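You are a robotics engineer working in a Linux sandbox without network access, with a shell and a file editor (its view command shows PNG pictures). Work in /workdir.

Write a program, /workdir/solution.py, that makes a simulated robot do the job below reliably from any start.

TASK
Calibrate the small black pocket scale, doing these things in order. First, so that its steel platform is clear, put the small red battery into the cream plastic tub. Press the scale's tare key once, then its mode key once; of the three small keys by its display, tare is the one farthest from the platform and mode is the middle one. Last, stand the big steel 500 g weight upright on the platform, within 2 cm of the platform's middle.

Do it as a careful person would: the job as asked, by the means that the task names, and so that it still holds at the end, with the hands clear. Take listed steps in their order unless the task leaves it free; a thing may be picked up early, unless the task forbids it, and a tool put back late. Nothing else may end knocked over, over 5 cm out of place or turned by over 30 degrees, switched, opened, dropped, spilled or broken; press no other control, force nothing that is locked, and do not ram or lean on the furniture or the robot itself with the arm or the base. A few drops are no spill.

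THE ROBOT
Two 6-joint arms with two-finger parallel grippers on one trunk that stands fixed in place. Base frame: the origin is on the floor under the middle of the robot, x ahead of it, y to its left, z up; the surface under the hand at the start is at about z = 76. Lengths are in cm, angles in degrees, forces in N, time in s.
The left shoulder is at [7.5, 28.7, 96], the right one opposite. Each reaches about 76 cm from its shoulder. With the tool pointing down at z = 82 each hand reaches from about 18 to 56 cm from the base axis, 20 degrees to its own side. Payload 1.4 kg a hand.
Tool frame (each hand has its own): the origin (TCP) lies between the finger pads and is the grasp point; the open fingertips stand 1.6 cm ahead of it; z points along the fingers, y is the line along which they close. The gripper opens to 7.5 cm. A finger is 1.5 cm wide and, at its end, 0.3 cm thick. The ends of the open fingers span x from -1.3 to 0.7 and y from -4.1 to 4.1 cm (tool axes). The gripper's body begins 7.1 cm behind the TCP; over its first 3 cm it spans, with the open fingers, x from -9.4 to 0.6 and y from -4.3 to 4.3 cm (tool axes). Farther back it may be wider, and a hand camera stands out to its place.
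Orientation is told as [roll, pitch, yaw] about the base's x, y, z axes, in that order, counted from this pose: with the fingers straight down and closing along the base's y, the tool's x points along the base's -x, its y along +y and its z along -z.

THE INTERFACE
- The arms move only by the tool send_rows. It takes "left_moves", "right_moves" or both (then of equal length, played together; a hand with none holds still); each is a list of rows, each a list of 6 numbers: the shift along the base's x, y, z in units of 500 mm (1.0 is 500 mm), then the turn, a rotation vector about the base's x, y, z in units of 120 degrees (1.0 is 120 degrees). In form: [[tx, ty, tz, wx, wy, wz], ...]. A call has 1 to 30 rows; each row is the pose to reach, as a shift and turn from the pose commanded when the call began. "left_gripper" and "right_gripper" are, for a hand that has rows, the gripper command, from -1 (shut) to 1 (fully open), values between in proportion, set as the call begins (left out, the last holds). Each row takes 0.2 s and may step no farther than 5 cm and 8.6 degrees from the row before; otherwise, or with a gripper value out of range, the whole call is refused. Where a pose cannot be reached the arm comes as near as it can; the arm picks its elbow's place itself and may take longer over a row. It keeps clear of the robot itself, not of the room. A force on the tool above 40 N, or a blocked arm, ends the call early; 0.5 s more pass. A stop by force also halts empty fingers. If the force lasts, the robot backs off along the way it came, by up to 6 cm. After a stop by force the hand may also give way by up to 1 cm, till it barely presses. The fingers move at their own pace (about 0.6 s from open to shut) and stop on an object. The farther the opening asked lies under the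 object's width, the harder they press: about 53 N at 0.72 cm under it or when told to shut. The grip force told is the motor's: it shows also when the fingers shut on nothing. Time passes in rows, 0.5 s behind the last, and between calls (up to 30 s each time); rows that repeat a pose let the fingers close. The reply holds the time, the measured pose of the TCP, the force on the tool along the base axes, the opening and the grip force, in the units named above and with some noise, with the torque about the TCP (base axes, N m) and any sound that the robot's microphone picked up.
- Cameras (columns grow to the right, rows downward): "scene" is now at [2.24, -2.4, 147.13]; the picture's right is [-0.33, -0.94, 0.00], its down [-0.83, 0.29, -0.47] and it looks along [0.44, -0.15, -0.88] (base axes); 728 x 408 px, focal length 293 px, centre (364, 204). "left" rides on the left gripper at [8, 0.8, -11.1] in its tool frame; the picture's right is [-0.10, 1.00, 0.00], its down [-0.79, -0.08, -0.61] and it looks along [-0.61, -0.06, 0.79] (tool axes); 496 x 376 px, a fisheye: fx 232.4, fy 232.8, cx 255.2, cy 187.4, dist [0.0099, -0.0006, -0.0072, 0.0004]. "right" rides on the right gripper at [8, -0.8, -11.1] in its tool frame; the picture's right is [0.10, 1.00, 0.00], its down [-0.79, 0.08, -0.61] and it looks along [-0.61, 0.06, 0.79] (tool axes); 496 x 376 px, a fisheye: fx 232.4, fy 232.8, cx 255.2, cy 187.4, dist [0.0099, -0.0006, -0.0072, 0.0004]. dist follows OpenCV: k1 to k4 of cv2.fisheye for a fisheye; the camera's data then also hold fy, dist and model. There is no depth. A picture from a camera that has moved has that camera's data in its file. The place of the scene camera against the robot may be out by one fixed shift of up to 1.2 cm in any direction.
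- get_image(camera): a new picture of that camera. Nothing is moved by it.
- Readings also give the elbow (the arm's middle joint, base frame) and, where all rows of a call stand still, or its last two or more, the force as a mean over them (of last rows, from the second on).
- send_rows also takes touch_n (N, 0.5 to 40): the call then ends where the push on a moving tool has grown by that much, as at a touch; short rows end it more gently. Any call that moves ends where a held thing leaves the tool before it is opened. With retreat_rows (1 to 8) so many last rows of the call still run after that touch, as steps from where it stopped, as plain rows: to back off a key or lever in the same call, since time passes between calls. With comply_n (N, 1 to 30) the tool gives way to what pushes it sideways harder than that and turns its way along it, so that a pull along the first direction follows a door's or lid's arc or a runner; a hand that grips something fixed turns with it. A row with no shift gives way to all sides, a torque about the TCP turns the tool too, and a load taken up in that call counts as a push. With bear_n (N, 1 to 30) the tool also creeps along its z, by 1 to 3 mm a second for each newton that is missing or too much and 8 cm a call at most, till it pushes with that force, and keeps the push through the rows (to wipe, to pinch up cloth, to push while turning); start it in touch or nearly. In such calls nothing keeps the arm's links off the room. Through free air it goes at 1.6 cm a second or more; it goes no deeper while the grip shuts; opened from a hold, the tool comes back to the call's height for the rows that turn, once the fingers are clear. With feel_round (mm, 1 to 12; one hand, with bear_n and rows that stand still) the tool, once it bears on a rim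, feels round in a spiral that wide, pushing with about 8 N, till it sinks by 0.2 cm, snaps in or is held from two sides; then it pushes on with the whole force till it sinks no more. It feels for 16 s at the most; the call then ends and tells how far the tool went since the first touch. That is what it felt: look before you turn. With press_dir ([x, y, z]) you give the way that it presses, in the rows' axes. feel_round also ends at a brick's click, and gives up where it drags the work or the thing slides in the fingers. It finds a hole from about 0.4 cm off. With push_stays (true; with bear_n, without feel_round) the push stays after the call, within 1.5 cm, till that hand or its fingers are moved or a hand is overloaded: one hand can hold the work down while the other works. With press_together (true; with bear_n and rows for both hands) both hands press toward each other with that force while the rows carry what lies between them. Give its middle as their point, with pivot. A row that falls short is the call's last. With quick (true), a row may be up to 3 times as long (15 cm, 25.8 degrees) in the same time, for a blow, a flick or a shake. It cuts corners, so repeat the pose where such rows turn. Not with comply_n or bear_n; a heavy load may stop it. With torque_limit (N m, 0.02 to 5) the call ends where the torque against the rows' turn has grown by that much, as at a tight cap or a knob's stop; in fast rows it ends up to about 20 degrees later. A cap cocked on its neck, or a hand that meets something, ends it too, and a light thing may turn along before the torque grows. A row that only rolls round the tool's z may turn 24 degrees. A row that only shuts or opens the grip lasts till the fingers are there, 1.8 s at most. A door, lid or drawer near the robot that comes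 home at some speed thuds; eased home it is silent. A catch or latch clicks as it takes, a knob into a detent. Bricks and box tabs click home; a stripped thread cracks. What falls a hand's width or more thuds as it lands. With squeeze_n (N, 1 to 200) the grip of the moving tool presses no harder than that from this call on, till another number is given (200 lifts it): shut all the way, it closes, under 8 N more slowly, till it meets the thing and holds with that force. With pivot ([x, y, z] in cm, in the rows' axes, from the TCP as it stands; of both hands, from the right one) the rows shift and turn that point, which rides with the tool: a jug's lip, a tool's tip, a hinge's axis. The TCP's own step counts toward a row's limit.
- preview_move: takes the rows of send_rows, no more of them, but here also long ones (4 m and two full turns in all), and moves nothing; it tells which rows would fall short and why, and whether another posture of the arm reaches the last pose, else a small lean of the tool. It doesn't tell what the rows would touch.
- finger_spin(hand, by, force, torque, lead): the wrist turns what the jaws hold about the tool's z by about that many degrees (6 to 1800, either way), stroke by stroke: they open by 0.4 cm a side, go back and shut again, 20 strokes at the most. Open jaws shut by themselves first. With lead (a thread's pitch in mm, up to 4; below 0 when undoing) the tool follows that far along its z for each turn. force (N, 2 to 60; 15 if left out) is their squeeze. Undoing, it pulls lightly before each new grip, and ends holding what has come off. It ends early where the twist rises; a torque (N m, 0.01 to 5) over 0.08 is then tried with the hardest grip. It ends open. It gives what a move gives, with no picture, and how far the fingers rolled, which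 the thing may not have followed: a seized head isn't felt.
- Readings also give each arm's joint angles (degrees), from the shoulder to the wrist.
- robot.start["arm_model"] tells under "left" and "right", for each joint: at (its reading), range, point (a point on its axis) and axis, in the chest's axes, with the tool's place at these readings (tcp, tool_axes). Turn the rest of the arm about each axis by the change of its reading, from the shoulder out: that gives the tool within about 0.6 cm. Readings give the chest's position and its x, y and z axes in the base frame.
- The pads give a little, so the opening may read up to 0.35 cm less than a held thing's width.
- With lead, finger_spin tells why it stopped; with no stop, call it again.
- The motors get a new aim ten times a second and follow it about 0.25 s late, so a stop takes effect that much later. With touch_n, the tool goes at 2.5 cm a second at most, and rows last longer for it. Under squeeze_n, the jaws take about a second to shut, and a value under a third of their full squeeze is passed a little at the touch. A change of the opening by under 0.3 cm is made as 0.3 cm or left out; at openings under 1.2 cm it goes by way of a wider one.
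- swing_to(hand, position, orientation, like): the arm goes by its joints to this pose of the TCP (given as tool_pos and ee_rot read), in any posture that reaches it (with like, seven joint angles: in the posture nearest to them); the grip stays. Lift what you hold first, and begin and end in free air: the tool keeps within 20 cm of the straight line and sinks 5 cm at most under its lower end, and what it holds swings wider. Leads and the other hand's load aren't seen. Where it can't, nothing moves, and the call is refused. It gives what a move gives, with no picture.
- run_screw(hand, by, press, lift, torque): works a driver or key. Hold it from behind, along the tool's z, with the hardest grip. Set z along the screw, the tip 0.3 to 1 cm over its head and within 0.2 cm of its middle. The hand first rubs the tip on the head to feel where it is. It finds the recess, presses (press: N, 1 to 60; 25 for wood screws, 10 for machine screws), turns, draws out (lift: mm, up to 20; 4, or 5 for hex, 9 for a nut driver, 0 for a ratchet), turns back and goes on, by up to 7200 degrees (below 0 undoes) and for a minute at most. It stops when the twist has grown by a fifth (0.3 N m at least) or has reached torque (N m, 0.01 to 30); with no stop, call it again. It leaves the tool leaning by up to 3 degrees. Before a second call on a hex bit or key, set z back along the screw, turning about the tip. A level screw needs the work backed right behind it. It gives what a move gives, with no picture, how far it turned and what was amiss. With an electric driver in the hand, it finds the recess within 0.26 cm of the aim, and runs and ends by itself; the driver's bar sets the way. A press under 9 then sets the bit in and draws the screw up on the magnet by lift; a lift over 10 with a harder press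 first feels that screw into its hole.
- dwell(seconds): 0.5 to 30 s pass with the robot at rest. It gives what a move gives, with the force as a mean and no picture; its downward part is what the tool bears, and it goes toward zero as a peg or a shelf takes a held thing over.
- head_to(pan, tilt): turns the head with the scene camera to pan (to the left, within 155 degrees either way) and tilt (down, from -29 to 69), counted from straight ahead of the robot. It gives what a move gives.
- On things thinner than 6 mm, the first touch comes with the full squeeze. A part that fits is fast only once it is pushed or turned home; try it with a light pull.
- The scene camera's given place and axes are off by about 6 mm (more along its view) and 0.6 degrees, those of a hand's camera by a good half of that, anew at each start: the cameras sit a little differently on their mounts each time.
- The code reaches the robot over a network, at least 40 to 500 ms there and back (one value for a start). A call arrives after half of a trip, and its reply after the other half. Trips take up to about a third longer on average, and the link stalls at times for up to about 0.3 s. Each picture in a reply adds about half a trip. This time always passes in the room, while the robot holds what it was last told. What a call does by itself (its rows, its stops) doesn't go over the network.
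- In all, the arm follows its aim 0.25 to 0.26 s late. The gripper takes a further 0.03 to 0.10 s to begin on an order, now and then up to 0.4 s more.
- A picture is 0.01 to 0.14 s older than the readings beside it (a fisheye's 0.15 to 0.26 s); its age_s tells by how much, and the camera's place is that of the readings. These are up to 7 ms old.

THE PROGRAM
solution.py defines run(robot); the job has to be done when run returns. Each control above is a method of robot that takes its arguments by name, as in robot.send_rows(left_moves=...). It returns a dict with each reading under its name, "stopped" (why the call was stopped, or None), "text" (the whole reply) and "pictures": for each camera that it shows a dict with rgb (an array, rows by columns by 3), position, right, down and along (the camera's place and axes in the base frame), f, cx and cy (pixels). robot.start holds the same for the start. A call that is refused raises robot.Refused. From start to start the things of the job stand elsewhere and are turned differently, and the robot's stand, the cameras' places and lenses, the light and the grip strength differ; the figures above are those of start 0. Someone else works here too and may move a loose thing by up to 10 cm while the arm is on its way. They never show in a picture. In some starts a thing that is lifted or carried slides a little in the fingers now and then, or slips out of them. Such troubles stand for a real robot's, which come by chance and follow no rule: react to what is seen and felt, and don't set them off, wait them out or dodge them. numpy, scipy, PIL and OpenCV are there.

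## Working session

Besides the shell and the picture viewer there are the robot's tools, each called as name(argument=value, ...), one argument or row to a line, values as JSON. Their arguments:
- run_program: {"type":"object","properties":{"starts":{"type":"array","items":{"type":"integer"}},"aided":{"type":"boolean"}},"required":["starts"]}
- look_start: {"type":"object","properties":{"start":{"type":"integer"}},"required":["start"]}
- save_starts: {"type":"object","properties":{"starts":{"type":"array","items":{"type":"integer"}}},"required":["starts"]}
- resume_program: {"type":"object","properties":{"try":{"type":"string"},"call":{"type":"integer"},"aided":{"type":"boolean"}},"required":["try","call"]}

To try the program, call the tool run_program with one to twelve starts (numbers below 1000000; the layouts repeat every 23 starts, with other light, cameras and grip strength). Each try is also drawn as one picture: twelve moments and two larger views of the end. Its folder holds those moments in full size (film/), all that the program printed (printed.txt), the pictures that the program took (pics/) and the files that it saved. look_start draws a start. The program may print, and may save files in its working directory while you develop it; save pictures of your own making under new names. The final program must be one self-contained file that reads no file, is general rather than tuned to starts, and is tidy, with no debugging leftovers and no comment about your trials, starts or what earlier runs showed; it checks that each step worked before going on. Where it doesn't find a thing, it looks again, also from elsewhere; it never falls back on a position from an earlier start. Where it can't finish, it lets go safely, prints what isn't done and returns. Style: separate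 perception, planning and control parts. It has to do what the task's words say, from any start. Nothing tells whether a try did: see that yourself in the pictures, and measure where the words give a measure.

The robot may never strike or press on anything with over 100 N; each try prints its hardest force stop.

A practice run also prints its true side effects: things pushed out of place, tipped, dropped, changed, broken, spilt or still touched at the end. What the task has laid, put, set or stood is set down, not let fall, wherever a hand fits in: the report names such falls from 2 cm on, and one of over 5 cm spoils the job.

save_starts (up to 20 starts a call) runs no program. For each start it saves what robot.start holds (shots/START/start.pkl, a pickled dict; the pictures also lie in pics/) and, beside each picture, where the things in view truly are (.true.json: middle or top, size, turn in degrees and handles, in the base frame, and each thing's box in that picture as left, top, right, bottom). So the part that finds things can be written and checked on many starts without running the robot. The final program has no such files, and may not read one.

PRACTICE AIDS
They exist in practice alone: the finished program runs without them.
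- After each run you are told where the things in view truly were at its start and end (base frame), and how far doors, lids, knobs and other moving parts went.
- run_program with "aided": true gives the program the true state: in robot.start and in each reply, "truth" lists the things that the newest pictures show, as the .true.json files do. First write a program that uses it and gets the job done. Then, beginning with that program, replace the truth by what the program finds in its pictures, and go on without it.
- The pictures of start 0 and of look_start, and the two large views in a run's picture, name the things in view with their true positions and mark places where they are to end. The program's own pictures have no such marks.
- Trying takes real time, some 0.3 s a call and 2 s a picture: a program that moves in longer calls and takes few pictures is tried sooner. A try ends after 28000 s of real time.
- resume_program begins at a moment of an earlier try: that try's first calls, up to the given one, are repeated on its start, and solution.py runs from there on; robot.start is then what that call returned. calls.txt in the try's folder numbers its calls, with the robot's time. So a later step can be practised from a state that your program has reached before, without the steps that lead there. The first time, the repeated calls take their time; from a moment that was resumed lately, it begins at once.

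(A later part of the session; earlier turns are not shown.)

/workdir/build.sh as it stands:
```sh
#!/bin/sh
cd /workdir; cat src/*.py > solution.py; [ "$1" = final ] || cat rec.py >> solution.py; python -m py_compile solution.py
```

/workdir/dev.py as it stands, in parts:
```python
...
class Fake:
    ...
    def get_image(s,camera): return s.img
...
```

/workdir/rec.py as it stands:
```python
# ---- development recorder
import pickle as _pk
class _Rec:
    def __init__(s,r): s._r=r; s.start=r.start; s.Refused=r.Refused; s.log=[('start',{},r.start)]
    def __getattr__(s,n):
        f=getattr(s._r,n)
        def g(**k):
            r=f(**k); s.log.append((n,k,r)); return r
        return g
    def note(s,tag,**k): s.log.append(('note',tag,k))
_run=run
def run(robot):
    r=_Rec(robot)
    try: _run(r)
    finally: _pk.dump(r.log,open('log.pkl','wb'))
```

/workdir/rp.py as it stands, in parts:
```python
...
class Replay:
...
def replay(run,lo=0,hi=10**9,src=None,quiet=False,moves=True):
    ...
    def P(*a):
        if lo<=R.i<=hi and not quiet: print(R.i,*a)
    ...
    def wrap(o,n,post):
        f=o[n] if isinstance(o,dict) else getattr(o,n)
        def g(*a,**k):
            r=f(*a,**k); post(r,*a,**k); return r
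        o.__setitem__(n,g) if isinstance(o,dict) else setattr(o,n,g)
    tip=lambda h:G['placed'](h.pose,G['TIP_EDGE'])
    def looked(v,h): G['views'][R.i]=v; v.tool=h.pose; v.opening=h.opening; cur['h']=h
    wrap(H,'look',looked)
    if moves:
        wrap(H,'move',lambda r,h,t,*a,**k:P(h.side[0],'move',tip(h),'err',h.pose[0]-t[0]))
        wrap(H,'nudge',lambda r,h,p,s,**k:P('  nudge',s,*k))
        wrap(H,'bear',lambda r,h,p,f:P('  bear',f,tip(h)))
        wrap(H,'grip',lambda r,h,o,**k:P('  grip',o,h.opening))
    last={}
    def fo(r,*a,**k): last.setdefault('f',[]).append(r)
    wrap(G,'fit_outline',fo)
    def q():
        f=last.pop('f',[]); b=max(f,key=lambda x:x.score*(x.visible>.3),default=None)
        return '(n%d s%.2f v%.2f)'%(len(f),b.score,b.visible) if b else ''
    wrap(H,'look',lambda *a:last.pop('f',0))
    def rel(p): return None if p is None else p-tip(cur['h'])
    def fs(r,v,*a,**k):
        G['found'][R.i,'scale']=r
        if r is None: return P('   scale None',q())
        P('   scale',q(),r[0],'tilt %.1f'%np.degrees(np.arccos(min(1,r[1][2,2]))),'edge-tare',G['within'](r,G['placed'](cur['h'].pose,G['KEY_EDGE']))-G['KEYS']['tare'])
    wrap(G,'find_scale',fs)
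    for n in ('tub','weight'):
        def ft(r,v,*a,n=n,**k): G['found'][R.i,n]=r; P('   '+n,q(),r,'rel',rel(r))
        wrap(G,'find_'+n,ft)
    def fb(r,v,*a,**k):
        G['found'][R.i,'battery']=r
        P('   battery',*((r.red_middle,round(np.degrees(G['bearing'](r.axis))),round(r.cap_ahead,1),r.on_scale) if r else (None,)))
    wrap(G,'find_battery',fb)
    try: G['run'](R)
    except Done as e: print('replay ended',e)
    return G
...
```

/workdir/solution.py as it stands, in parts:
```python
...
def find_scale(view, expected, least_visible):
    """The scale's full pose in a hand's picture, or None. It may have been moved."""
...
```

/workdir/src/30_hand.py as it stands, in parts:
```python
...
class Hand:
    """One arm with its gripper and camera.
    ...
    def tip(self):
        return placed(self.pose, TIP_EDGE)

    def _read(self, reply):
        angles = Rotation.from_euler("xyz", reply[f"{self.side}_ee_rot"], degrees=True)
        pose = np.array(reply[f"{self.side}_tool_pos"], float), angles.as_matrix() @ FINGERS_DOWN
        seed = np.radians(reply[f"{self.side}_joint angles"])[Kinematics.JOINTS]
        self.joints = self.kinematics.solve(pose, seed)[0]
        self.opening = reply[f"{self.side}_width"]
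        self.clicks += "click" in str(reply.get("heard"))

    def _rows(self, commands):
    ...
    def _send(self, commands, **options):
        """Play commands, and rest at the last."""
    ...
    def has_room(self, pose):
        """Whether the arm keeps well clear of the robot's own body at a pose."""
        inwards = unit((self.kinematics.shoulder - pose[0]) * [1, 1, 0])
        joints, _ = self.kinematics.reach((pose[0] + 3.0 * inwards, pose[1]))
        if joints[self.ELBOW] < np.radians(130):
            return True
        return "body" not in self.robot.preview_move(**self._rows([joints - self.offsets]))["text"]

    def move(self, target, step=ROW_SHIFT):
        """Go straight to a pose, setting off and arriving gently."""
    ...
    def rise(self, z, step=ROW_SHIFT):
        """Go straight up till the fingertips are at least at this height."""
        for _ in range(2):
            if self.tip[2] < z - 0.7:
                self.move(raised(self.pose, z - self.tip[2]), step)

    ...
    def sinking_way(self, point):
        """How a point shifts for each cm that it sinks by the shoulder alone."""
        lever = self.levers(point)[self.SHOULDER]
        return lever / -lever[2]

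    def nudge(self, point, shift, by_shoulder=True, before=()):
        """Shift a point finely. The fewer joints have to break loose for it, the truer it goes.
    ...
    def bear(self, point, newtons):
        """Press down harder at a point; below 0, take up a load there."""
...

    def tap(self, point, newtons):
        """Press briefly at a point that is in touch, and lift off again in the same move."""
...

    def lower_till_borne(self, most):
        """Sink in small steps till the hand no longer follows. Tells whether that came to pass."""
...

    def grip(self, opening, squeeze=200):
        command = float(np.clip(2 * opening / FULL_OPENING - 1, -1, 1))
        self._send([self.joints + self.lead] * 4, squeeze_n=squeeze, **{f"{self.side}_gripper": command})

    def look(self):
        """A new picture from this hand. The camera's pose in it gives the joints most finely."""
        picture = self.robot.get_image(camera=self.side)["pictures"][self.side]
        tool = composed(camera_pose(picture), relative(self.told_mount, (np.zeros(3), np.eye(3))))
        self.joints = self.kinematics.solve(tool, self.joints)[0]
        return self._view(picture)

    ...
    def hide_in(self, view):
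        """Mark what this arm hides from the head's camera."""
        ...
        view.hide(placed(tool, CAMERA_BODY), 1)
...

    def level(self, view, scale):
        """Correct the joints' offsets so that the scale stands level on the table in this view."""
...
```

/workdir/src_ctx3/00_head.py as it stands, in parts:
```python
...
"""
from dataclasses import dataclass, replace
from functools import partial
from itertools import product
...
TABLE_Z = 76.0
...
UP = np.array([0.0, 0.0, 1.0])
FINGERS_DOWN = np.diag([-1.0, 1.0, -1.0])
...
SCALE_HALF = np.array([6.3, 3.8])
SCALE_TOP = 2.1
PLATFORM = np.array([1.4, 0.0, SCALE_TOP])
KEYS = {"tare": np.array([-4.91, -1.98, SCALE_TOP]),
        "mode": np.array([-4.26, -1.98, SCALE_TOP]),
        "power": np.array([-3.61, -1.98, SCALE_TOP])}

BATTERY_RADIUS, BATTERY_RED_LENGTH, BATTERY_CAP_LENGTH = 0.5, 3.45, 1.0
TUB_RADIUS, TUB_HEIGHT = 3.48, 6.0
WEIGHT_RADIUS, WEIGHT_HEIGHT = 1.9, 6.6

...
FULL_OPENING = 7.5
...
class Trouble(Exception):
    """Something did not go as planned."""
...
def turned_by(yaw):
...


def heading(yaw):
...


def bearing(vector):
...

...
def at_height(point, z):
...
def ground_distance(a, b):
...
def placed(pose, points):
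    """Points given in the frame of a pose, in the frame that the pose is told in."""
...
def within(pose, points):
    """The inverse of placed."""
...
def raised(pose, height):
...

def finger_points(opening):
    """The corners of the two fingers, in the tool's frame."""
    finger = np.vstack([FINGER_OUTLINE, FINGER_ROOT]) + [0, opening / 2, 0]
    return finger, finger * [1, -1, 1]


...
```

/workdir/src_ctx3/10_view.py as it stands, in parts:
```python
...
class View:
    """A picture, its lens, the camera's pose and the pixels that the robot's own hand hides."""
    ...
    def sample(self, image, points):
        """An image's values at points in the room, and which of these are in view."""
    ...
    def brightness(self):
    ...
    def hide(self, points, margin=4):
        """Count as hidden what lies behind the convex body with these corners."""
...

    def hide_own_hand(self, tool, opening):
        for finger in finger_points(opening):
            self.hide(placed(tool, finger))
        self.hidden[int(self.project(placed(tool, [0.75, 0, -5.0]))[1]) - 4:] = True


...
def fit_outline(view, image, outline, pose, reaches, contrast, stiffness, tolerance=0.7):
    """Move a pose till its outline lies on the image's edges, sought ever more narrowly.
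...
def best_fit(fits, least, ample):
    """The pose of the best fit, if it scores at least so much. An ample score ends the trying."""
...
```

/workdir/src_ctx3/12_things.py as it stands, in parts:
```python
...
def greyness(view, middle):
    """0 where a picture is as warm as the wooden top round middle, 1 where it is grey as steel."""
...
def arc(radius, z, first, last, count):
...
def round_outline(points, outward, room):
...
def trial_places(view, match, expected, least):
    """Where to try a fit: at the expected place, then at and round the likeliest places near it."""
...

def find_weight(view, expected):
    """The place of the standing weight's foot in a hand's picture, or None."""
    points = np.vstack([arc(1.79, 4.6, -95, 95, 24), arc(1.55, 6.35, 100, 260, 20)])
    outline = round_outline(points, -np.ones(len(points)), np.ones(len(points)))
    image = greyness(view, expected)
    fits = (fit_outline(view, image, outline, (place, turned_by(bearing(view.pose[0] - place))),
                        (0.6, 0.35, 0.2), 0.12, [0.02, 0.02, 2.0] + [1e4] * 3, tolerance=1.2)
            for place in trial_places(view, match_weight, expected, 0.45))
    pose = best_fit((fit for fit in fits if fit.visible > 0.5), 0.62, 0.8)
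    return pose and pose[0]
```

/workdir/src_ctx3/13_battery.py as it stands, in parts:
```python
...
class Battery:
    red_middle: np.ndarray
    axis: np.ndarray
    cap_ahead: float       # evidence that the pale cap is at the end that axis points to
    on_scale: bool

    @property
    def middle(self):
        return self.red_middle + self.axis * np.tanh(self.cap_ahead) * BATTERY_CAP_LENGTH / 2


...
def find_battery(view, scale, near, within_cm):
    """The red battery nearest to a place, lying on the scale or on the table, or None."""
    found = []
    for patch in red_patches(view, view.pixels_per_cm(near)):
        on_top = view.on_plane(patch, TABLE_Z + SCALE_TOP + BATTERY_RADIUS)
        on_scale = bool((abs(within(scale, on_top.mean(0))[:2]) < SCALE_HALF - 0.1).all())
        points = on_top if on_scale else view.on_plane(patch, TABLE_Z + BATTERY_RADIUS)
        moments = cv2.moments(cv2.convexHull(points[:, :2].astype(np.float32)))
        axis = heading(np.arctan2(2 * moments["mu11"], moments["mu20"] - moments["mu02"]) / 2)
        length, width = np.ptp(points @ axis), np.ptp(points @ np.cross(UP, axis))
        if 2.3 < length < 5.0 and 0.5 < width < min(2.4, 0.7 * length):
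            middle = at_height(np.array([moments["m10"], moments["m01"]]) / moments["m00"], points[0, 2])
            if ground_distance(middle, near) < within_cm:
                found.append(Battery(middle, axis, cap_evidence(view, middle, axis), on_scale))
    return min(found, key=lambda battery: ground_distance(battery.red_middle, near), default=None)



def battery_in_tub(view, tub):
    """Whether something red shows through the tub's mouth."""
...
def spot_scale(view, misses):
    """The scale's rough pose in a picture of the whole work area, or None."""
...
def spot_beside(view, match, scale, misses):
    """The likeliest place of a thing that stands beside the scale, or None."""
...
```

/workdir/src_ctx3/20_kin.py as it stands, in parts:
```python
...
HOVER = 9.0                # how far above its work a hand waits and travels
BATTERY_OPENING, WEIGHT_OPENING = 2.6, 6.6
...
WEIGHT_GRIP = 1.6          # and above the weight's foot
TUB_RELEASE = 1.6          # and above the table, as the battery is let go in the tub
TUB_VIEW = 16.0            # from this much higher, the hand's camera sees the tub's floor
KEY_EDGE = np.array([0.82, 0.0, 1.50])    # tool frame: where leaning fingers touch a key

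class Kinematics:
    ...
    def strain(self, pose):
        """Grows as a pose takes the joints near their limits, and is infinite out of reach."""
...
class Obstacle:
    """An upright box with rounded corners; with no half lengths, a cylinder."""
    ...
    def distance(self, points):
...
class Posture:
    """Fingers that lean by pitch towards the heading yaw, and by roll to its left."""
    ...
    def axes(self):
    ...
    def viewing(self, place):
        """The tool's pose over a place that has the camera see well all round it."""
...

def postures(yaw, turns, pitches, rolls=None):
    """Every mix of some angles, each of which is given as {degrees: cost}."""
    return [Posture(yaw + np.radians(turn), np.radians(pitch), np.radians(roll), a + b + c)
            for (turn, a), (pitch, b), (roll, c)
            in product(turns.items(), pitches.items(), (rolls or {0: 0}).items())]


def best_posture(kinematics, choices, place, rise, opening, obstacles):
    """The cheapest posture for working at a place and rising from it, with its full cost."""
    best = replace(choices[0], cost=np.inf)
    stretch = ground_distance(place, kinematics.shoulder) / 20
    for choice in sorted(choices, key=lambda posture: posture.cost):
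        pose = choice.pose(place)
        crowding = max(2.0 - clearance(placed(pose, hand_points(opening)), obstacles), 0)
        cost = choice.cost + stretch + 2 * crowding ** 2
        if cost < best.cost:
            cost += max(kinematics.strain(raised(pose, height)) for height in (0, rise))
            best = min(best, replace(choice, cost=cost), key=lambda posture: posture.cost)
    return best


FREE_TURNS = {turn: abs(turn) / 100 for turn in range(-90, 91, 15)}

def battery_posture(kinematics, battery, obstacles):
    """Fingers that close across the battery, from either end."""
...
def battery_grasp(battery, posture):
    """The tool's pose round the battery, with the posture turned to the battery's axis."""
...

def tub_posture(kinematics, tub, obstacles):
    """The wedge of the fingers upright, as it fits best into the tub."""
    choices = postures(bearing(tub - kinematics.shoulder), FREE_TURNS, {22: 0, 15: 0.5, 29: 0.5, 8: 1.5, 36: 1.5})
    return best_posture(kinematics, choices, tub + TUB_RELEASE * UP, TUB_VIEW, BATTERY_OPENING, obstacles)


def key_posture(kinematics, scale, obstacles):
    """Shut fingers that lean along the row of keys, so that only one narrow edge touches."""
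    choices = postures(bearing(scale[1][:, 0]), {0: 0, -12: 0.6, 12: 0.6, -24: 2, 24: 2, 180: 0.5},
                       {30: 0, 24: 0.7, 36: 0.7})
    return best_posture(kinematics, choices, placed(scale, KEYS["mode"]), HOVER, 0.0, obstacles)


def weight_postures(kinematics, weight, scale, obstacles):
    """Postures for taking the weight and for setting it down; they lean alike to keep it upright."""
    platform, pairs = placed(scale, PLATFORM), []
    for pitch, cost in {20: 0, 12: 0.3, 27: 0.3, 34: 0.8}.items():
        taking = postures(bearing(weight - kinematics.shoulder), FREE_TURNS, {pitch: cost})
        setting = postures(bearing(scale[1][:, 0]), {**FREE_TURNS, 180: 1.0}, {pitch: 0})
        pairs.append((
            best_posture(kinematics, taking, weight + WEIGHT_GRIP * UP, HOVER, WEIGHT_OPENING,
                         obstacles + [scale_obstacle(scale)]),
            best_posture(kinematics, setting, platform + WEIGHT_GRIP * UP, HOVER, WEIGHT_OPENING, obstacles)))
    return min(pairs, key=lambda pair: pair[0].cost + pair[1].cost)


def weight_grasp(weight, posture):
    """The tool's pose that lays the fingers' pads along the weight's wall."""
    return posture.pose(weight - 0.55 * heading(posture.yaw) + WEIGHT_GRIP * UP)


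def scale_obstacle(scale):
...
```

View /workdir/v/a.png

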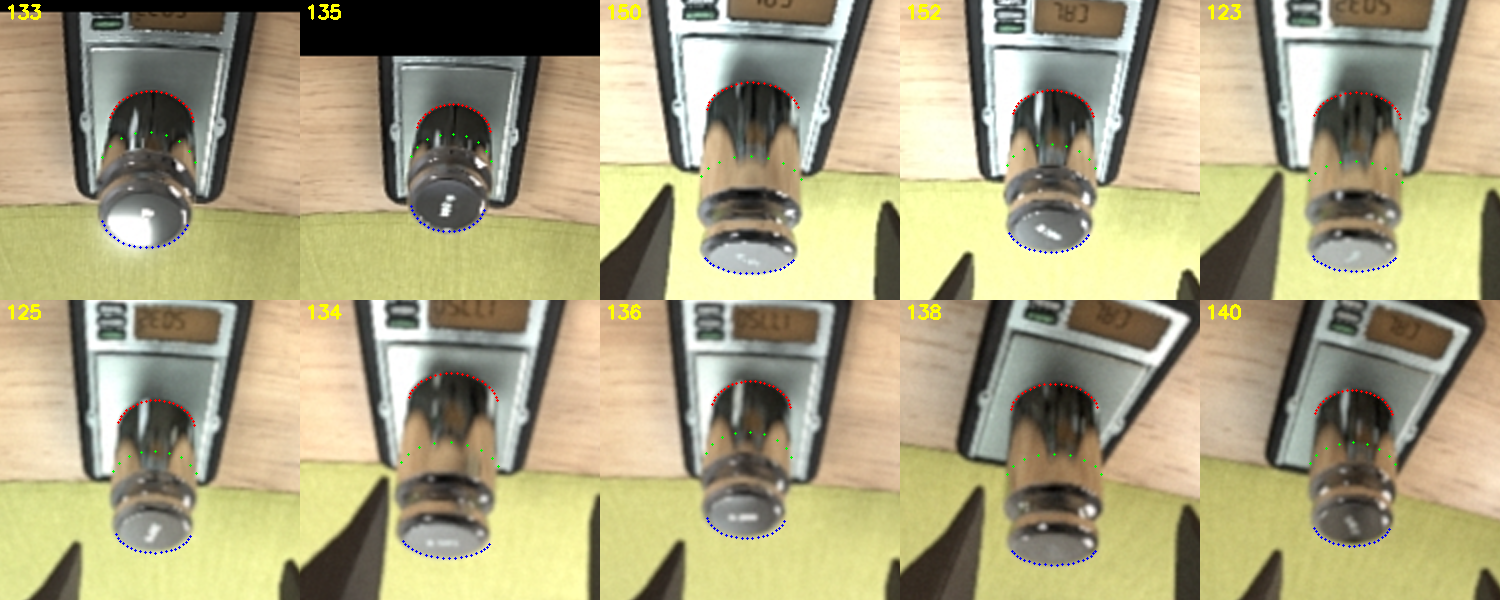

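```bash
cd /workdir && python - <<'E'
import re
def sub(f,a,b,n=1):
    s=open(f).read(); assert a in s,(f,a); open(f,'w').write(s.replace(a,b) if n==0 else s.replace(a,b,n))
# head
sub('src/00_head.py','from dataclasses import dataclass, replace\n','from copy import copy\nfrom dataclasses import dataclass, replace\n')
sub('src/00_head.py','''        "mode": np.array([-4.26, -1.98, SCALE_TOP]),
        "power": np.array([-3.61, -1.98, SCALE_TOP])}
''','''        "mode": np.array([-4.26, -1.98, SCALE_TOP])}
KEY_ROW_HALF = np.array([0.95, 0.65])      # the three keys, with the mode key in their middle
''')
sub('src/00_head.py','''def finger_points(opening):''','''def over_scale(scale, point):
    return bool((abs(within(scale, point)[:2]) < SCALE_HALF - 0.1).all())


def finger_points(opening):''')
sub('src/13_battery.py','bool((abs(within(scale, on_top.mean(0))[:2]) < SCALE_HALF - 0.1).all())','over_scale(scale, on_top.mean(0))')
sub('src/13_battery.py','default=None)\n\n\n\n','default=None)\n\n\n')
sub('src/10_view.py','''    def hide_own_hand(self''','''    def without(self, points):
        """A copy in which this body is hidden too."""
        view = copy(self)
        view.hidden = self.hidden.copy()
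        view.hide(points)
        return view

    def hide_own_hand(self''')
s=open('src/12_things.py').read()
s=s[:s.index('def find_weight(')]+'''def weight_body(foot):
    return foot + np.vstack([arc(WEIGHT_RADIUS + 0.2, z, 0, 330, 12) for z in (0, WEIGHT_HEIGHT)])


def find_weight_on_table(view, expected):
    """The place of the standing weight's foot, by its grey shoulder and knob, or None."""
    points = np.vstack([arc(1.79, 4.6, -95, 95, 24), arc(1.55, 6.35, 100, 260, 20)])
    outline = round_outline(points, -np.ones(len(points)), np.ones(len(points)))
    image = greyness(view, expected)
    fits = (fit_outline(view, image, outline, (place, turned_by(bearing(view.pose[0] - place))),
                        (0.6, 0.35, 0.2), 0.12, [0.02, 0.02, 2.0] + [1e4] * 3, tolerance=1.2)
            for place in trial_places(view, match_weight, expected, 0.45))
    pose = best_fit((fit for fit in fits if fit.visible > 0.5), 0.62, 0.8)
    return pose and pose[0]


def find_weight_on_scale(view, expected):
    """The place of the weight's dark foot on the steel, if its grey knob is above it, or None."""
    outline = round_outline(arc(WEIGHT_RADIUS, 0.05, -65, 65, 24), np.ones(24), np.ones(24))
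    image, grey = np.log(view.brightness() + 8), greyness(view, expected)
    places = at_height(expected, TABLE_Z + SCALE_TOP) + np.vstack(
        [np.zeros(3), arc(1.0, 0, 0, 300, 6), arc(2.0, 0, 0, 330, 12)])
    fits = (fit_outline(view, image, outline, (place, turned_by(bearing(view.pose[0] - place))),
                        (0.8, 0.4, 0.2), 0.2, [0.02, 0.02] + [1e4] * 4, tolerance=1.2)
            for place in places)

    def upright(fit):
        return view.sample(grey, fit.pose[0] + arc(0.9, WEIGHT_HEIGHT, 0, 320, 9))[0].mean() > 0.5

    pose = best_fit(filter(upright, fits), 0.6, 0.8)
    return pose and pose[0]


'''
open('src/12_things.py','w').write(s)
f='src/20_kin.py'
sub(f,'''def best_posture(kinematics, choices, place, rise, opening, obstacles):
    """The cheapest posture for working at a place and rising from it, with its full cost."""
    best = replace(choices[0], cost=np.inf)
    stretch = ground_distance(place, kinematics.shoulder) / 20''','''def best_posture(arm, choices, place, rise, opening, obstacles):
    """An arm's cheapest posture for working at a place and rising from it, with its full cost."""
    best = replace(choices[0], cost=np.inf)
    stretch = ground_distance(place, arm.kinematics.shoulder) / 20''')
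sub(f,'''            cost += max(kinematics.strain(raised(pose, height)) for height in (0, rise))
            best = min(best, replace(choice, cost=cost), key=lambda posture: posture.cost)
''','''            cost += max(arm.kinematics.strain(raised(pose, height)) for height in (0, rise))
        if cost < best.cost and arm.has_room(pose):
            best = replace(choice, cost=cost)
''')
s=open(f).read(); i=s.index('FREE_TURNS =')
t=s[i:].replace('(kinematics,','(arm,').replace('- kinematics.shoulder','- arm.kinematics.shoulder').replace('{30: 0, 24: 0.7, 36: 0.7}','{30: 0, 24: 0.7, 36: 0.7, 20: 1.5}')
t=t.replace('''def tub_posture(''','''def clear_of_keys(scale, grasp):
    """Whether the fingertips may rest on what is under the battery without touching a key."""
    keys = Obstacle((placed(scale, KEYS["mode"]), scale[1]), 0.0, 0.3, KEY_ROW_HALF)
    fingers = np.vstack([*finger_points(BATTERY_OPENING), *finger_points(2 * BATTERY_RADIUS)])
    return keys.distance(placed(raised(grasp, -0.5), fingers)) > 0.5


def tub_posture(''')
open(f,'w').write(s[:i]+t)
sub('src/30_hand.py','''        picture = self.robot.get_image(camera=self.side)["pictures"][self.side]
''','''        reply = self.robot.get_image(camera=self.side)
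        picture = reply["pictures"][self.side]
        self._listen(reply)
''')
sub('src/30_hand.py','''        self.clicks += "click" in str(reply.get("heard"))
''','''        self._listen(reply)

    def _listen(self, reply):
        self.clicks += "click" in str(reply.get("heard"))
''')
E
cat > src/40_job.py <<'E'
def come_down(hand, aim, stages):
    """Lower a hand towards the pose that aim finds anew in each picture, and give that pose.

    A stage is a height above the pose, with the misses allowed there sideways and in height.
    """
    target = aim()
    for height, sideways, upwards in stages:
        hand.move(raised(target, height), step=1.2)
        for _ in range(8):
            target = aim()
            miss = raised(target, height)[0] - hand.pose[0]
            if np.hypot(*miss[:2]) < sideways and abs(miss[2]) < upwards:
                break
            if np.hypot(*miss[:2]) > 3:
                raise Trouble("the thing under the hand has been moved")
            if np.linalg.norm(miss) < 0.8:
                hand.nudge(hand.pose[0], miss)
            else:
                hand.move(raised(target, height), step=0.7)
        else:
            raise Trouble("the hand does not settle over its work")
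    return target


def land_on_key(hand, key_frame):
    """Set the edge of the shut fingertips lightly on the middle of a key.

    key_frame finds the key anew in each picture. The hand first goes to the line along which the
    shoulder alone lowers it onto the key.
    """
    clicks = hand.clicks
    for _ in range(30):
        frame, edge = key_frame(), placed(hand.pose, KEY_EDGE)
        height, way = max(within(frame, edge)[2], 0), hand.sinking_way(edge)
        landing = within(frame, edge + height * way) * [1, 1, 0]
        on_line = abs(landing[0]) < 0.1 + 0.1 * height and abs(landing[1]) < 0.25
        if hand.clicks > clicks or (on_line and height < 0.15):
            return
        if np.linalg.norm(landing) > 3:
            raise Trouble("the scale has been moved")
        if on_line:
            hand.nudge(edge, (height if height < 0.35 else 0.6 * height) * way)
        elif height < 0.1 + 0.8 * np.linalg.norm(landing):
            hand.nudge(edge, -0.6 * way)
        else:
            hand.nudge(edge, -frame[1] @ landing, by_shoulder=False)
    raise Trouble("the fingertips do not settle on the key")


def press_key(hand, key_frame):
    """Tap a key, harder each time, till its click is heard."""
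    clicks = hand.clicks
    for newtons in (5.5, 8.0, 12.0, 18.0):
        land_on_key(hand, key_frame)
        hand.tap(placed(hand.pose, KEY_EDGE), newtons if hand.clicks == clicks else 0.0)
        if hand.clicks > clicks:
            return
    raise Trouble("the key does not click")


# ----------------------------------------------------------------------------------------------
# Control: the job
# ----------------------------------------------------------------------------------------------

@dataclass
class Load:
    """A thing in a hand."""
    name: str
    hand: Hand
    width: float
    newtons: float
    foot: np.ndarray       # the middle of its underside, in the tool's frame
    taken_at: tuple        # the tool's pose as it took the thing

    @property
    def place(self):
        return placed(self.hand.pose, self.foot)


class Job:
    """The steps, and what is known of the things. A place that is None has to be sought."""
    ATTEMPTS = 6
    PARKED = {"left": (26, 32, 101), "right": (26, -32, 101)}
    ASIDE = {"left": (18, 48, 101), "right": (18, -48, 101)}
    VIEWPOINTS = [(0, PARKED),
                  (-35, {**PARKED, "right": (18, -14, 101)}),
                  (35, {**PARKED, "left": (18, 14, 101)})]
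    TRAVEL_Z = TABLE_Z + HOVER

    def __init__(self, robot):
        self.robot = robot
        self.hands = [Hand(robot, side) for side in self.PARKED]
        self.places = dict.fromkeys(("scale", "battery", "tub", "weight"))
        self.misses = {name: [] for name in self.places}
        self.load = None
        self.lifted = set()
        self.clicks_before = {}

    def attempt(self, step):
        """Do a step, trying again after trouble. Tells whether it got done."""
        for _ in range(self.ATTEMPTS):
            try:
                self.recover()
                step()
                return True
            except Trouble as trouble:
                print(f"Trouble: {trouble}.")
        return False

    def recover(self):
        """Take note of a load that is gone, and lift the empty hands clear of the things."""
        load = self.load
        if load and not self.still_held():
            self.load, ground = None, at_height(load.place, TABLE_Z)
            self.places[load.name] = (
                replace(self.places["battery"], red_middle=ground) if load.name == "battery" else ground)
            load.hand.grip(min(load.width + 2.0, FULL_OPENING))
        for hand in self.hands:
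            if not (self.load and self.load.hand is hand):
                hand.rise(self.TRAVEL_Z, step=1.2)

    def finish(self):
        """Put back what is still held, and take the hands away."""
        self.put_back()
        for hand in self.hands:
            self.park(hand)

    # Looking

    def park(self, hand, spots=PARKED):
        spot = np.array(spots[hand.side], float)
        if np.linalg.norm(hand.pose[0] - spot) > 4:
            hand.rise(self.TRAVEL_Z)
            hand.move((spot, FINGERS_DOWN))

    def survey(self, pan, spots):
        """Look over the table with the head for the things whose places are not known."""
        self.put_back()
        for hand in self.hands:
            self.park(hand, spots)
        self.robot.head_to(pan=pan, tilt=58)
        view = View(self.robot.get_image(camera="scene")["pictures"]["scene"])
        for hand in self.hands:
            hand.hide_in(view)
        places = self.places
        if places["scale"] is None:
            places["scale"] = spot_scale(view, self.misses["scale"])
        if places["scale"] is not None:
            for name, match in (("tub", match_tub), ("weight", match_weight)):
                if places[name] is None:
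                    places[name] = spot_beside(view, match, places["scale"], self.misses[name])
            if places["battery"] is None:
                places["battery"] = find_battery(view, places["scale"], places["scale"][0], 28)

    def need(self, *names):
        """The places of some things. Those not known are sought, from one viewpoint after another."""
        first = sum(len(self.misses[name]) for name in names)
        for index in range(first, first + len(self.VIEWPOINTS)):
            if any(self.places[name] is None for name in names):
                self.survey(*self.VIEWPOINTS[index % len(self.VIEWPOINTS)])
        for name in names:
            if self.places[name] is None:
                raise Trouble(f"the {name} is not to be seen")
        return [self.places[name] for name in names]

    def note(self, name, found, expected):
        """Keep what a close look has found; if that is nothing, the thing has to be sought anew."""
        self.places[name] = found
        if found is None:
            self.misses[name].append(expected)
            raise Trouble(f"the {name} is not where it was last seen")
        return found

    def see(self, name, find, view):
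        return self.note(name, find(view, self.places[name]), self.places[name])

    def glimpse_scale(self, hand, view, least_visible=0.3, weight=None):
        """The scale's pose or None, with the weight's foot at this place if it is in the way."""
        clear = view if weight is None else view.without(weight_body(weight))
        scale = find_scale(clear, self.places["scale"], least_visible)
        if scale is not None and np.linalg.norm(scale[0] - view.pose[0]) < 30:
            scale = hand.level(view, scale)
        return scale

    def see_scale(self, hand, view, least_visible=0.3, weight=None):
        return self.note("scale", self.glimpse_scale(hand, view, least_visible, weight), self.places["scale"][0])

    def obstacles(self, *names):
        sizes = {"tub": (TUB_RADIUS, TUB_HEIGHT), "weight": (WEIGHT_RADIUS, WEIGHT_HEIGHT)}
        return [Obstacle((self.places[name], np.eye(3)), *sizes[name])
                for name in names if self.places[name] is not None]

    # Hands and their loads

    def choose(self, plan, hand=None):
        """The hand that suits some work best, and its postures. The other hand gets out of the way."""
        hand, chosen = min(((arm, plan(arm)) for arm in ([hand] if hand else self.hands)),
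                           key=lambda option: sum(posture.cost for posture in option[1]))
        if not np.isfinite(sum(posture.cost for posture in chosen)):
            raise Trouble("the work is out of reach")
        for other in self.hands:
            if other is not hand:
                crowded = ground_distance(self.PARKED[other.side], self.places["scale"][0]) < 20
                self.park(other, self.ASIDE if crowded else self.PARKED)
        return hand, *chosen

    def take(self, name, hand, foot, width, newtons):
        """Shut the fingers round a thing and take up its weight."""
        before = hand.opening
        hand.grip(0.0, squeeze=200 if newtons > 1 else 20)
        if not width - 0.55 < hand.opening < width + 0.4:
            hand.grip(before)
            raise Trouble(f"the fingers did not get the {name}")
        self.load = Load(name, hand, width, newtons, within(hand.pose, foot) * [1, 0, 1], hand.pose)
        self.lifted.add(name)
        hand.bear(foot, -newtons)

    def still_held(self):
        hand = self.load.hand
        hand.rest()
        return hand.opening > self.load.width / 2

    def set_down(self, pose):
        """From close above a pose, lower the load till it stands, and let go of it."""
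        load, hand = self.load, self.load.hand
        hand.move(raised(pose, 0.4), step=0.5)
        if not hand.lower_till_borne(4.0):
            raise Trouble(f"nothing bears the {load.name} where it should")
        hand.bear(load.place, 0.7 * load.newtons)
        self.load = None
        hand.grip(load.width + 2.5)

    def put_back(self):
        if self.load:
            hand, pose = self.load.hand, self.load.taken_at
            hand.move(raised(pose, max(hand.pose[0][2] - pose[0][2], 1.5)), step=1.2)
            self.set_down(pose)

    # The battery

    def clear_platform(self):
        if not self.load and "battery" in self.lifted and self.battery_is_in_tub():
            return
        self.need("scale", "tub")
        if not self.load:
            self.take_battery()
        hand = self.load.hand
        self.put_into_tub(hand)
        if not self.battery_is_in_tub(hand):
            raise Trouble("the battery does not show in the tub")

    def tub_plan(self, arm):
        return [tub_posture(arm, self.places["tub"], self.obstacles("weight"))]

    def take_battery(self):
        if self.places["battery"] is None and self.misses["battery"]:
            self.need("battery")
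        scale = self.places["scale"]
        battery = self.places["battery"] or Battery(placed(scale, PLATFORM), scale[1][:, 0], 0.0)
        self.places["battery"] = battery

        def plan(arm):
            return [battery_posture(arm, self.places["battery"], self.places["scale"], self.obstacles("tub", "weight")),
                    *self.tub_plan(arm)]

        def sight(view):
            known = self.places["battery"]
            found = self.note("battery", find_battery(view, self.places["scale"], known.middle, 16), known.middle)
            found.cap_ahead += known.cap_ahead * (found.axis @ known.axis) ** 3
            return battery_grasp(found, posture)

        def aim():
            view = hand.look()
            self.places["scale"] = self.glimpse_scale(hand, view) or self.places["scale"]
            return sight(view)

        hand, posture, _ = self.choose(plan)
        hand.grip(FULL_OPENING)
        hand.move(posture.viewing(placed(scale, SCALE_TOP * UP)))
        view = hand.look()
        self.see_scale(hand, view, 0.7)
        if not over_scale(scale, battery.middle):
            hand.move(posture.viewing(battery.middle))
            view = hand.look()
        sight(view)
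        hand, posture, _ = self.choose(plan, hand)
        hand.move(raised(battery_grasp(self.places["battery"], posture), HOVER - 2))
        hand.grip(BATTERY_OPENING)
        grasp = come_down(hand, aim, [(3.5, 1.0, 1.0), (1.2, 0.35, 0.4)])
        if clear_of_keys(self.places["scale"], grasp):
            hand.move(raised(grasp, 0.3), step=0.5)
            hand.lower_till_borne(1.6)
        else:
            come_down(hand, aim, [(0.0, 0.5, 0.14)])
        self.take("battery", hand, self.places["battery"].middle - BATTERY_RADIUS * UP, 2 * BATTERY_RADIUS, 0.1)

    def put_into_tub(self, hand):
        def aim():
            return posture.pose(self.see("tub", find_tub, hand.look()) + TUB_RELEASE * UP)

        hand.rise(self.TRAVEL_Z, step=1.2)
        hand, posture = self.choose(self.tub_plan, hand)
        hand.move(posture.pose(at_height(self.places["tub"], self.TRAVEL_Z + 2)))
        target = come_down(hand, aim, [(8.0, 1.5, 1.0), (5.8, 0.35, 0.5)])
        hand.move(target, step=0.8)
        if np.linalg.norm(hand.pose[0] - target[0]) > 1.0:
            raise Trouble("the hand did not get into the tub")
        self.load = None
        hand.grip(1.9)
        hand.move(raised(target, 6.0), step=1.0)

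    def battery_is_in_tub(self, hand=None):
        _, tub = self.need("scale", "tub")
        hand, posture = self.choose(self.tub_plan, hand)
        hand.move(posture.pose(tub + (TUB_RELEASE + TUB_VIEW) * UP))
        view = hand.look()
        return battery_in_tub(view, self.see("tub", find_tub, view))

    # The keys

    def press(self, name):
        """Press a key, unless its click has been heard already."""
        def plan(arm):
            return [key_posture(arm, self.places["scale"], self.obstacles("tub", "weight"))]

        def key_frame():
            scale = self.see_scale(hand, hand.look())
            return placed(scale, KEYS[name]), scale[1]

        clicks = sum(hand.clicks for hand in self.hands)
        if clicks > self.clicks_before.setdefault(name, clicks):
            return
        scale, = self.need("scale")
        hand, posture = self.choose(plan)
        if hand.mount_score < 0.9:
            hand.grip(FULL_OPENING)
        hand.move(posture.viewing(scale[0]))
        self.see_scale(hand, hand.look(), 0.7)
        if not hand.mount_score:
            raise Trouble("the hand's camera does not show the fingers clearly")
        hand, posture = self.choose(plan, hand)
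        hand.grip(0.0)
        come_down(hand, lambda: posture.pose(key_frame()[0], KEY_EDGE), [(3.0, 1.0, 1.0), (1.0, 1.0, 0.5)])
        press_key(hand, key_frame)

    # The weight

    def stand_weight(self):
        if not self.load and "weight" in self.lifted and self.weight_is_on_platform():
            return
        self.need("scale")
        if not self.load:
            self.take_weight()
        hand = self.load.hand
        self.put_onto_platform(hand)
        if not self.weight_is_on_platform(hand):
            raise Trouble("the weight does not stand on the platform's middle")

    def take_weight(self):
        def plan(arm):
            return weight_postures(arm, self.places["weight"], self.places["scale"], self.obstacles("tub"))

        def aim():
            find = find_weight_on_scale if over_scale(scale, self.places["weight"]) else find_weight_on_table
            return weight_grasp(self.see("weight", find, hand.look()), posture)

        scale, weight = self.need("scale", "weight")
        hand, posture, _ = self.choose(plan)
        hand.grip(FULL_OPENING)
        hand.move(posture.viewing(weight + 3 * UP))
        aim()
        hand, posture, _ = self.choose(plan, hand)
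        hand.grip(WEIGHT_OPENING)
        come_down(hand, aim, [(HOVER, 1.5, 1.5), (5.8, 0.5, 0.7), (0.0, 0.7, 0.6)])
        self.take("weight", hand, self.places["weight"], 2 * WEIGHT_RADIUS, WEIGHT_NEWTONS)

    def put_onto_platform(self, hand):
        load = self.load

        def aim():
            scale = self.see_scale(hand, hand.look(), weight=load.place)
            return posture.pose(placed(scale, PLATFORM), load.foot)

        hand, posture = self.choose(lambda arm: [
            platform_posture(arm, self.places["scale"], lean_of(load.taken_at[1]), self.obstacles("tub"))], hand)
        ground = placed(load.taken_at, load.foot)[2] - SCALE_TOP * over_scale(self.places["scale"], placed(load.taken_at, load.foot))
        hand.rise(hand.tip[2] + ground + SCALE_TOP + CARRY - load.place[2], step=0.8)
        hand.move(posture.pose(at_height(placed(self.places["scale"], PLATFORM), load.place[2]), load.foot), step=1.2)
        target = come_down(hand, aim, [(1.2, 0.5, 0.6)])
        self.places["weight"] = placed(target, load.foot)
        self.set_down(target)
        hand.move((hand.pose[0] + 3.0 * UP - 4.0 * heading(posture.yaw), hand.pose[1]), step=1.0)
        hand.rise(self.TRAVEL_Z + SCALE_TOP + 1)

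    def weight_is_on_platform(self, hand=None):
        scale, = self.need("scale")
        hand, posture = self.choose(lambda arm: [platform_posture(arm, scale, np.radians(20), [])], hand)
        hand.move(posture.viewing(placed(scale, PLATFORM + 1.5 * UP)))
        view = hand.look()
        platform = placed(self.see_scale(hand, view, weight=placed(scale, PLATFORM)), PLATFORM)
        weight = find_weight_on_scale(view, platform)
        if weight is None:
            return False
        self.places["weight"] = weight
        return ground_distance(weight, platform) < 1.5


def run(robot):
    job = Job(robot)
    steps = [("putting the battery into the tub", job.clear_platform),
             ("pressing the tare key", partial(job.press, "tare")),
             ("pressing the mode key", partial(job.press, "mode")),
             ("standing the weight on the platform", job.stand_weight)]
    while steps and job.attempt(steps[0][1]):
        steps.pop(0)
    undone = [name for name, _ in steps] + ([] if job.attempt(job.finish) else ["taking the hands away"])
    print("Not done: " + ", ".join(undone) + "." if undone else "The job is done.")
E
python - <<'E'
def sub(f,a,b,n=1):
    s=open(f).read(); assert a in s,(f,a); open(f,'w').write(s.replace(a,b,n))
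f='/workdir/src/20_kin.py'
s=open(f).read(); i=s.index('def weight_postures'); j=s.index('def weight_grasp')
s=s[:i]+'''def platform_posture(arm, scale, pitch, obstacles):
    """A posture for the weight on the platform, with the fingers leaning by this pitch."""
    choices = postures(bearing(scale[1][:, 0]), {**FREE_TURNS, 180: 1.0}, {np.degrees(pitch): 0})
    place = placed(scale, PLATFORM) + WEIGHT_GRIP * UP
    return best_posture(arm, choices, place, HOVER, WEIGHT_OPENING, obstacles)


def weight_postures(arm, weight, scale, obstacles):
    """Postures for taking the weight and for setting it down; they lean alike to keep it upright."""
    pairs = []
    for pitch, cost in {20: 0, 12: 0.3, 27: 0.3, 34: 0.8}.items():
        choices = postures(bearing(weight - arm.kinematics.shoulder), FREE_TURNS, {pitch: cost})
        taking = best_posture(arm, choices, weight + WEIGHT_GRIP * UP, HOVER, WEIGHT_OPENING,
                              obstacles + [scale_obstacle(scale)])
        pairs.append((taking, platform_posture(arm, scale, taking.pitch, obstacles)))
    return min(pairs, key=lambda pair: pair[0].cost + pair[1].cost)


'''+s[j:]
open(f,'w').write(s)
sub(f,'def battery_posture(arm, battery, obstacles):','def battery_posture(arm, battery, scale, obstacles):')
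sub(f,'''    return best_posture(arm, choices, battery.middle, HOVER''','''    if not over_scale(scale, battery.middle):
        obstacles = obstacles + [scale_obstacle(scale)]
    return best_posture(arm, choices, battery.middle, HOVER''')
sub(f,'''KEY_EDGE =''','''CARRY = 1.8                # how far above the platform the weight's foot is carried
KEY_EDGE =''')
sub(f,'''def postures(yaw''','''def lean_of(axes):
    """The pitch of a tool with these axes."""
    return np.arctan2(-axes[2, 0], -axes[2, 2])


def postures(yaw''')
sub('/workdir/src/00_head.py','WEIGHT_RADIUS, WEIGHT_HEIGHT = 1.9, 6.6','WEIGHT_RADIUS, WEIGHT_HEIGHT, WEIGHT_NEWTONS = 1.9, 6.6, 4.9')
sub('/workdir/src/13_battery.py','    on_scale: bool\n','')
sub('/workdir/src/13_battery.py',', on_scale))','))')
sub('/workdir/src/30_hand.py','''    def grip(self, opening, squeeze=200):
        command = float(np.clip(2 * opening / FULL_OPENING - 1, -1, 1))
        self._send([self.joints + self.lead] * 4, squeeze_n=squeeze, **{f"{self.side}_gripper": command})
''','''    def rest(self, **options):
        self._send([self.joints + self.lead] * 4, **options)

    def grip(self, opening, squeeze=200):
        command = float(np.clip(2 * opening / FULL_OPENING - 1, -1, 1))
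        self.rest(squeeze_n=squeeze, **{f"{self.side}_gripper": command})
''')
s=open('/workdir/rp.py').read()
s=s.replace("for n in ('tub','weight'):\n        def ft(r,v,*a,n=n,**k): G['found'][R.i,n]=r; P('   '+n,q(),r,'rel',rel(r))\n        wrap(G,'find_'+n,ft)","for n in ('tub','weight','weight_on_table','weight_on_scale'):\n        def ft(r,v,*a,n=n,**k): G['found'][R.i,n]=r; P('   '+n,q(),r,'rel',rel(r))\n        if 'find_'+n in G: wrap(G,'find_'+n,ft)")
s=s.replace(",round(r.cap_ahead,1),r.on_scale)",",round(r.cap_ahead,1))").replace("lambda r,h,p,s,**k:P('  nudge',s,*k)","lambda r,h,p,s,**k:P('  nudge',s,*k,r or '')")
open('/workdir/rp.py','w').write(s)
E
./build.sh && python -c "
from dev import *
print(np.degrees(lean_of(Posture(0.7,0.35,0,0).axes)))"; python -m pyflakes solution.py 2>/dev/null | head
```

```text
20.05352282957881
```

```bash
cd /workdir && python - <<'E'
def sub(f,a,b,n=1):
    s=open(f).read(); assert a in s,(f,a); open(f,'w').write(s.replace(a,b,n))
f='src/40_job.py'
sub(f,'''    def need(self, *names):
        """The places of some things. Those not known are sought, from one viewpoint after another."""
''','''    def seek(self, *names):
        """Look for things whose places are not known, from one viewpoint after another."""
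''')
sub(f,'''self.VIEWPOINTS[index % len(self.VIEWPOINTS)])
''','''self.VIEWPOINTS[index % len(self.VIEWPOINTS)])

    def need(self, *names):
        self.seek(*names)
''')
sub(f,'''        if self.places["battery"] is None and self.misses["battery"]:
            self.need("battery")
''','''        if self.misses["battery"]:
            self.seek("battery")
''')
E
./build.sh
```

```text
(no output)
```

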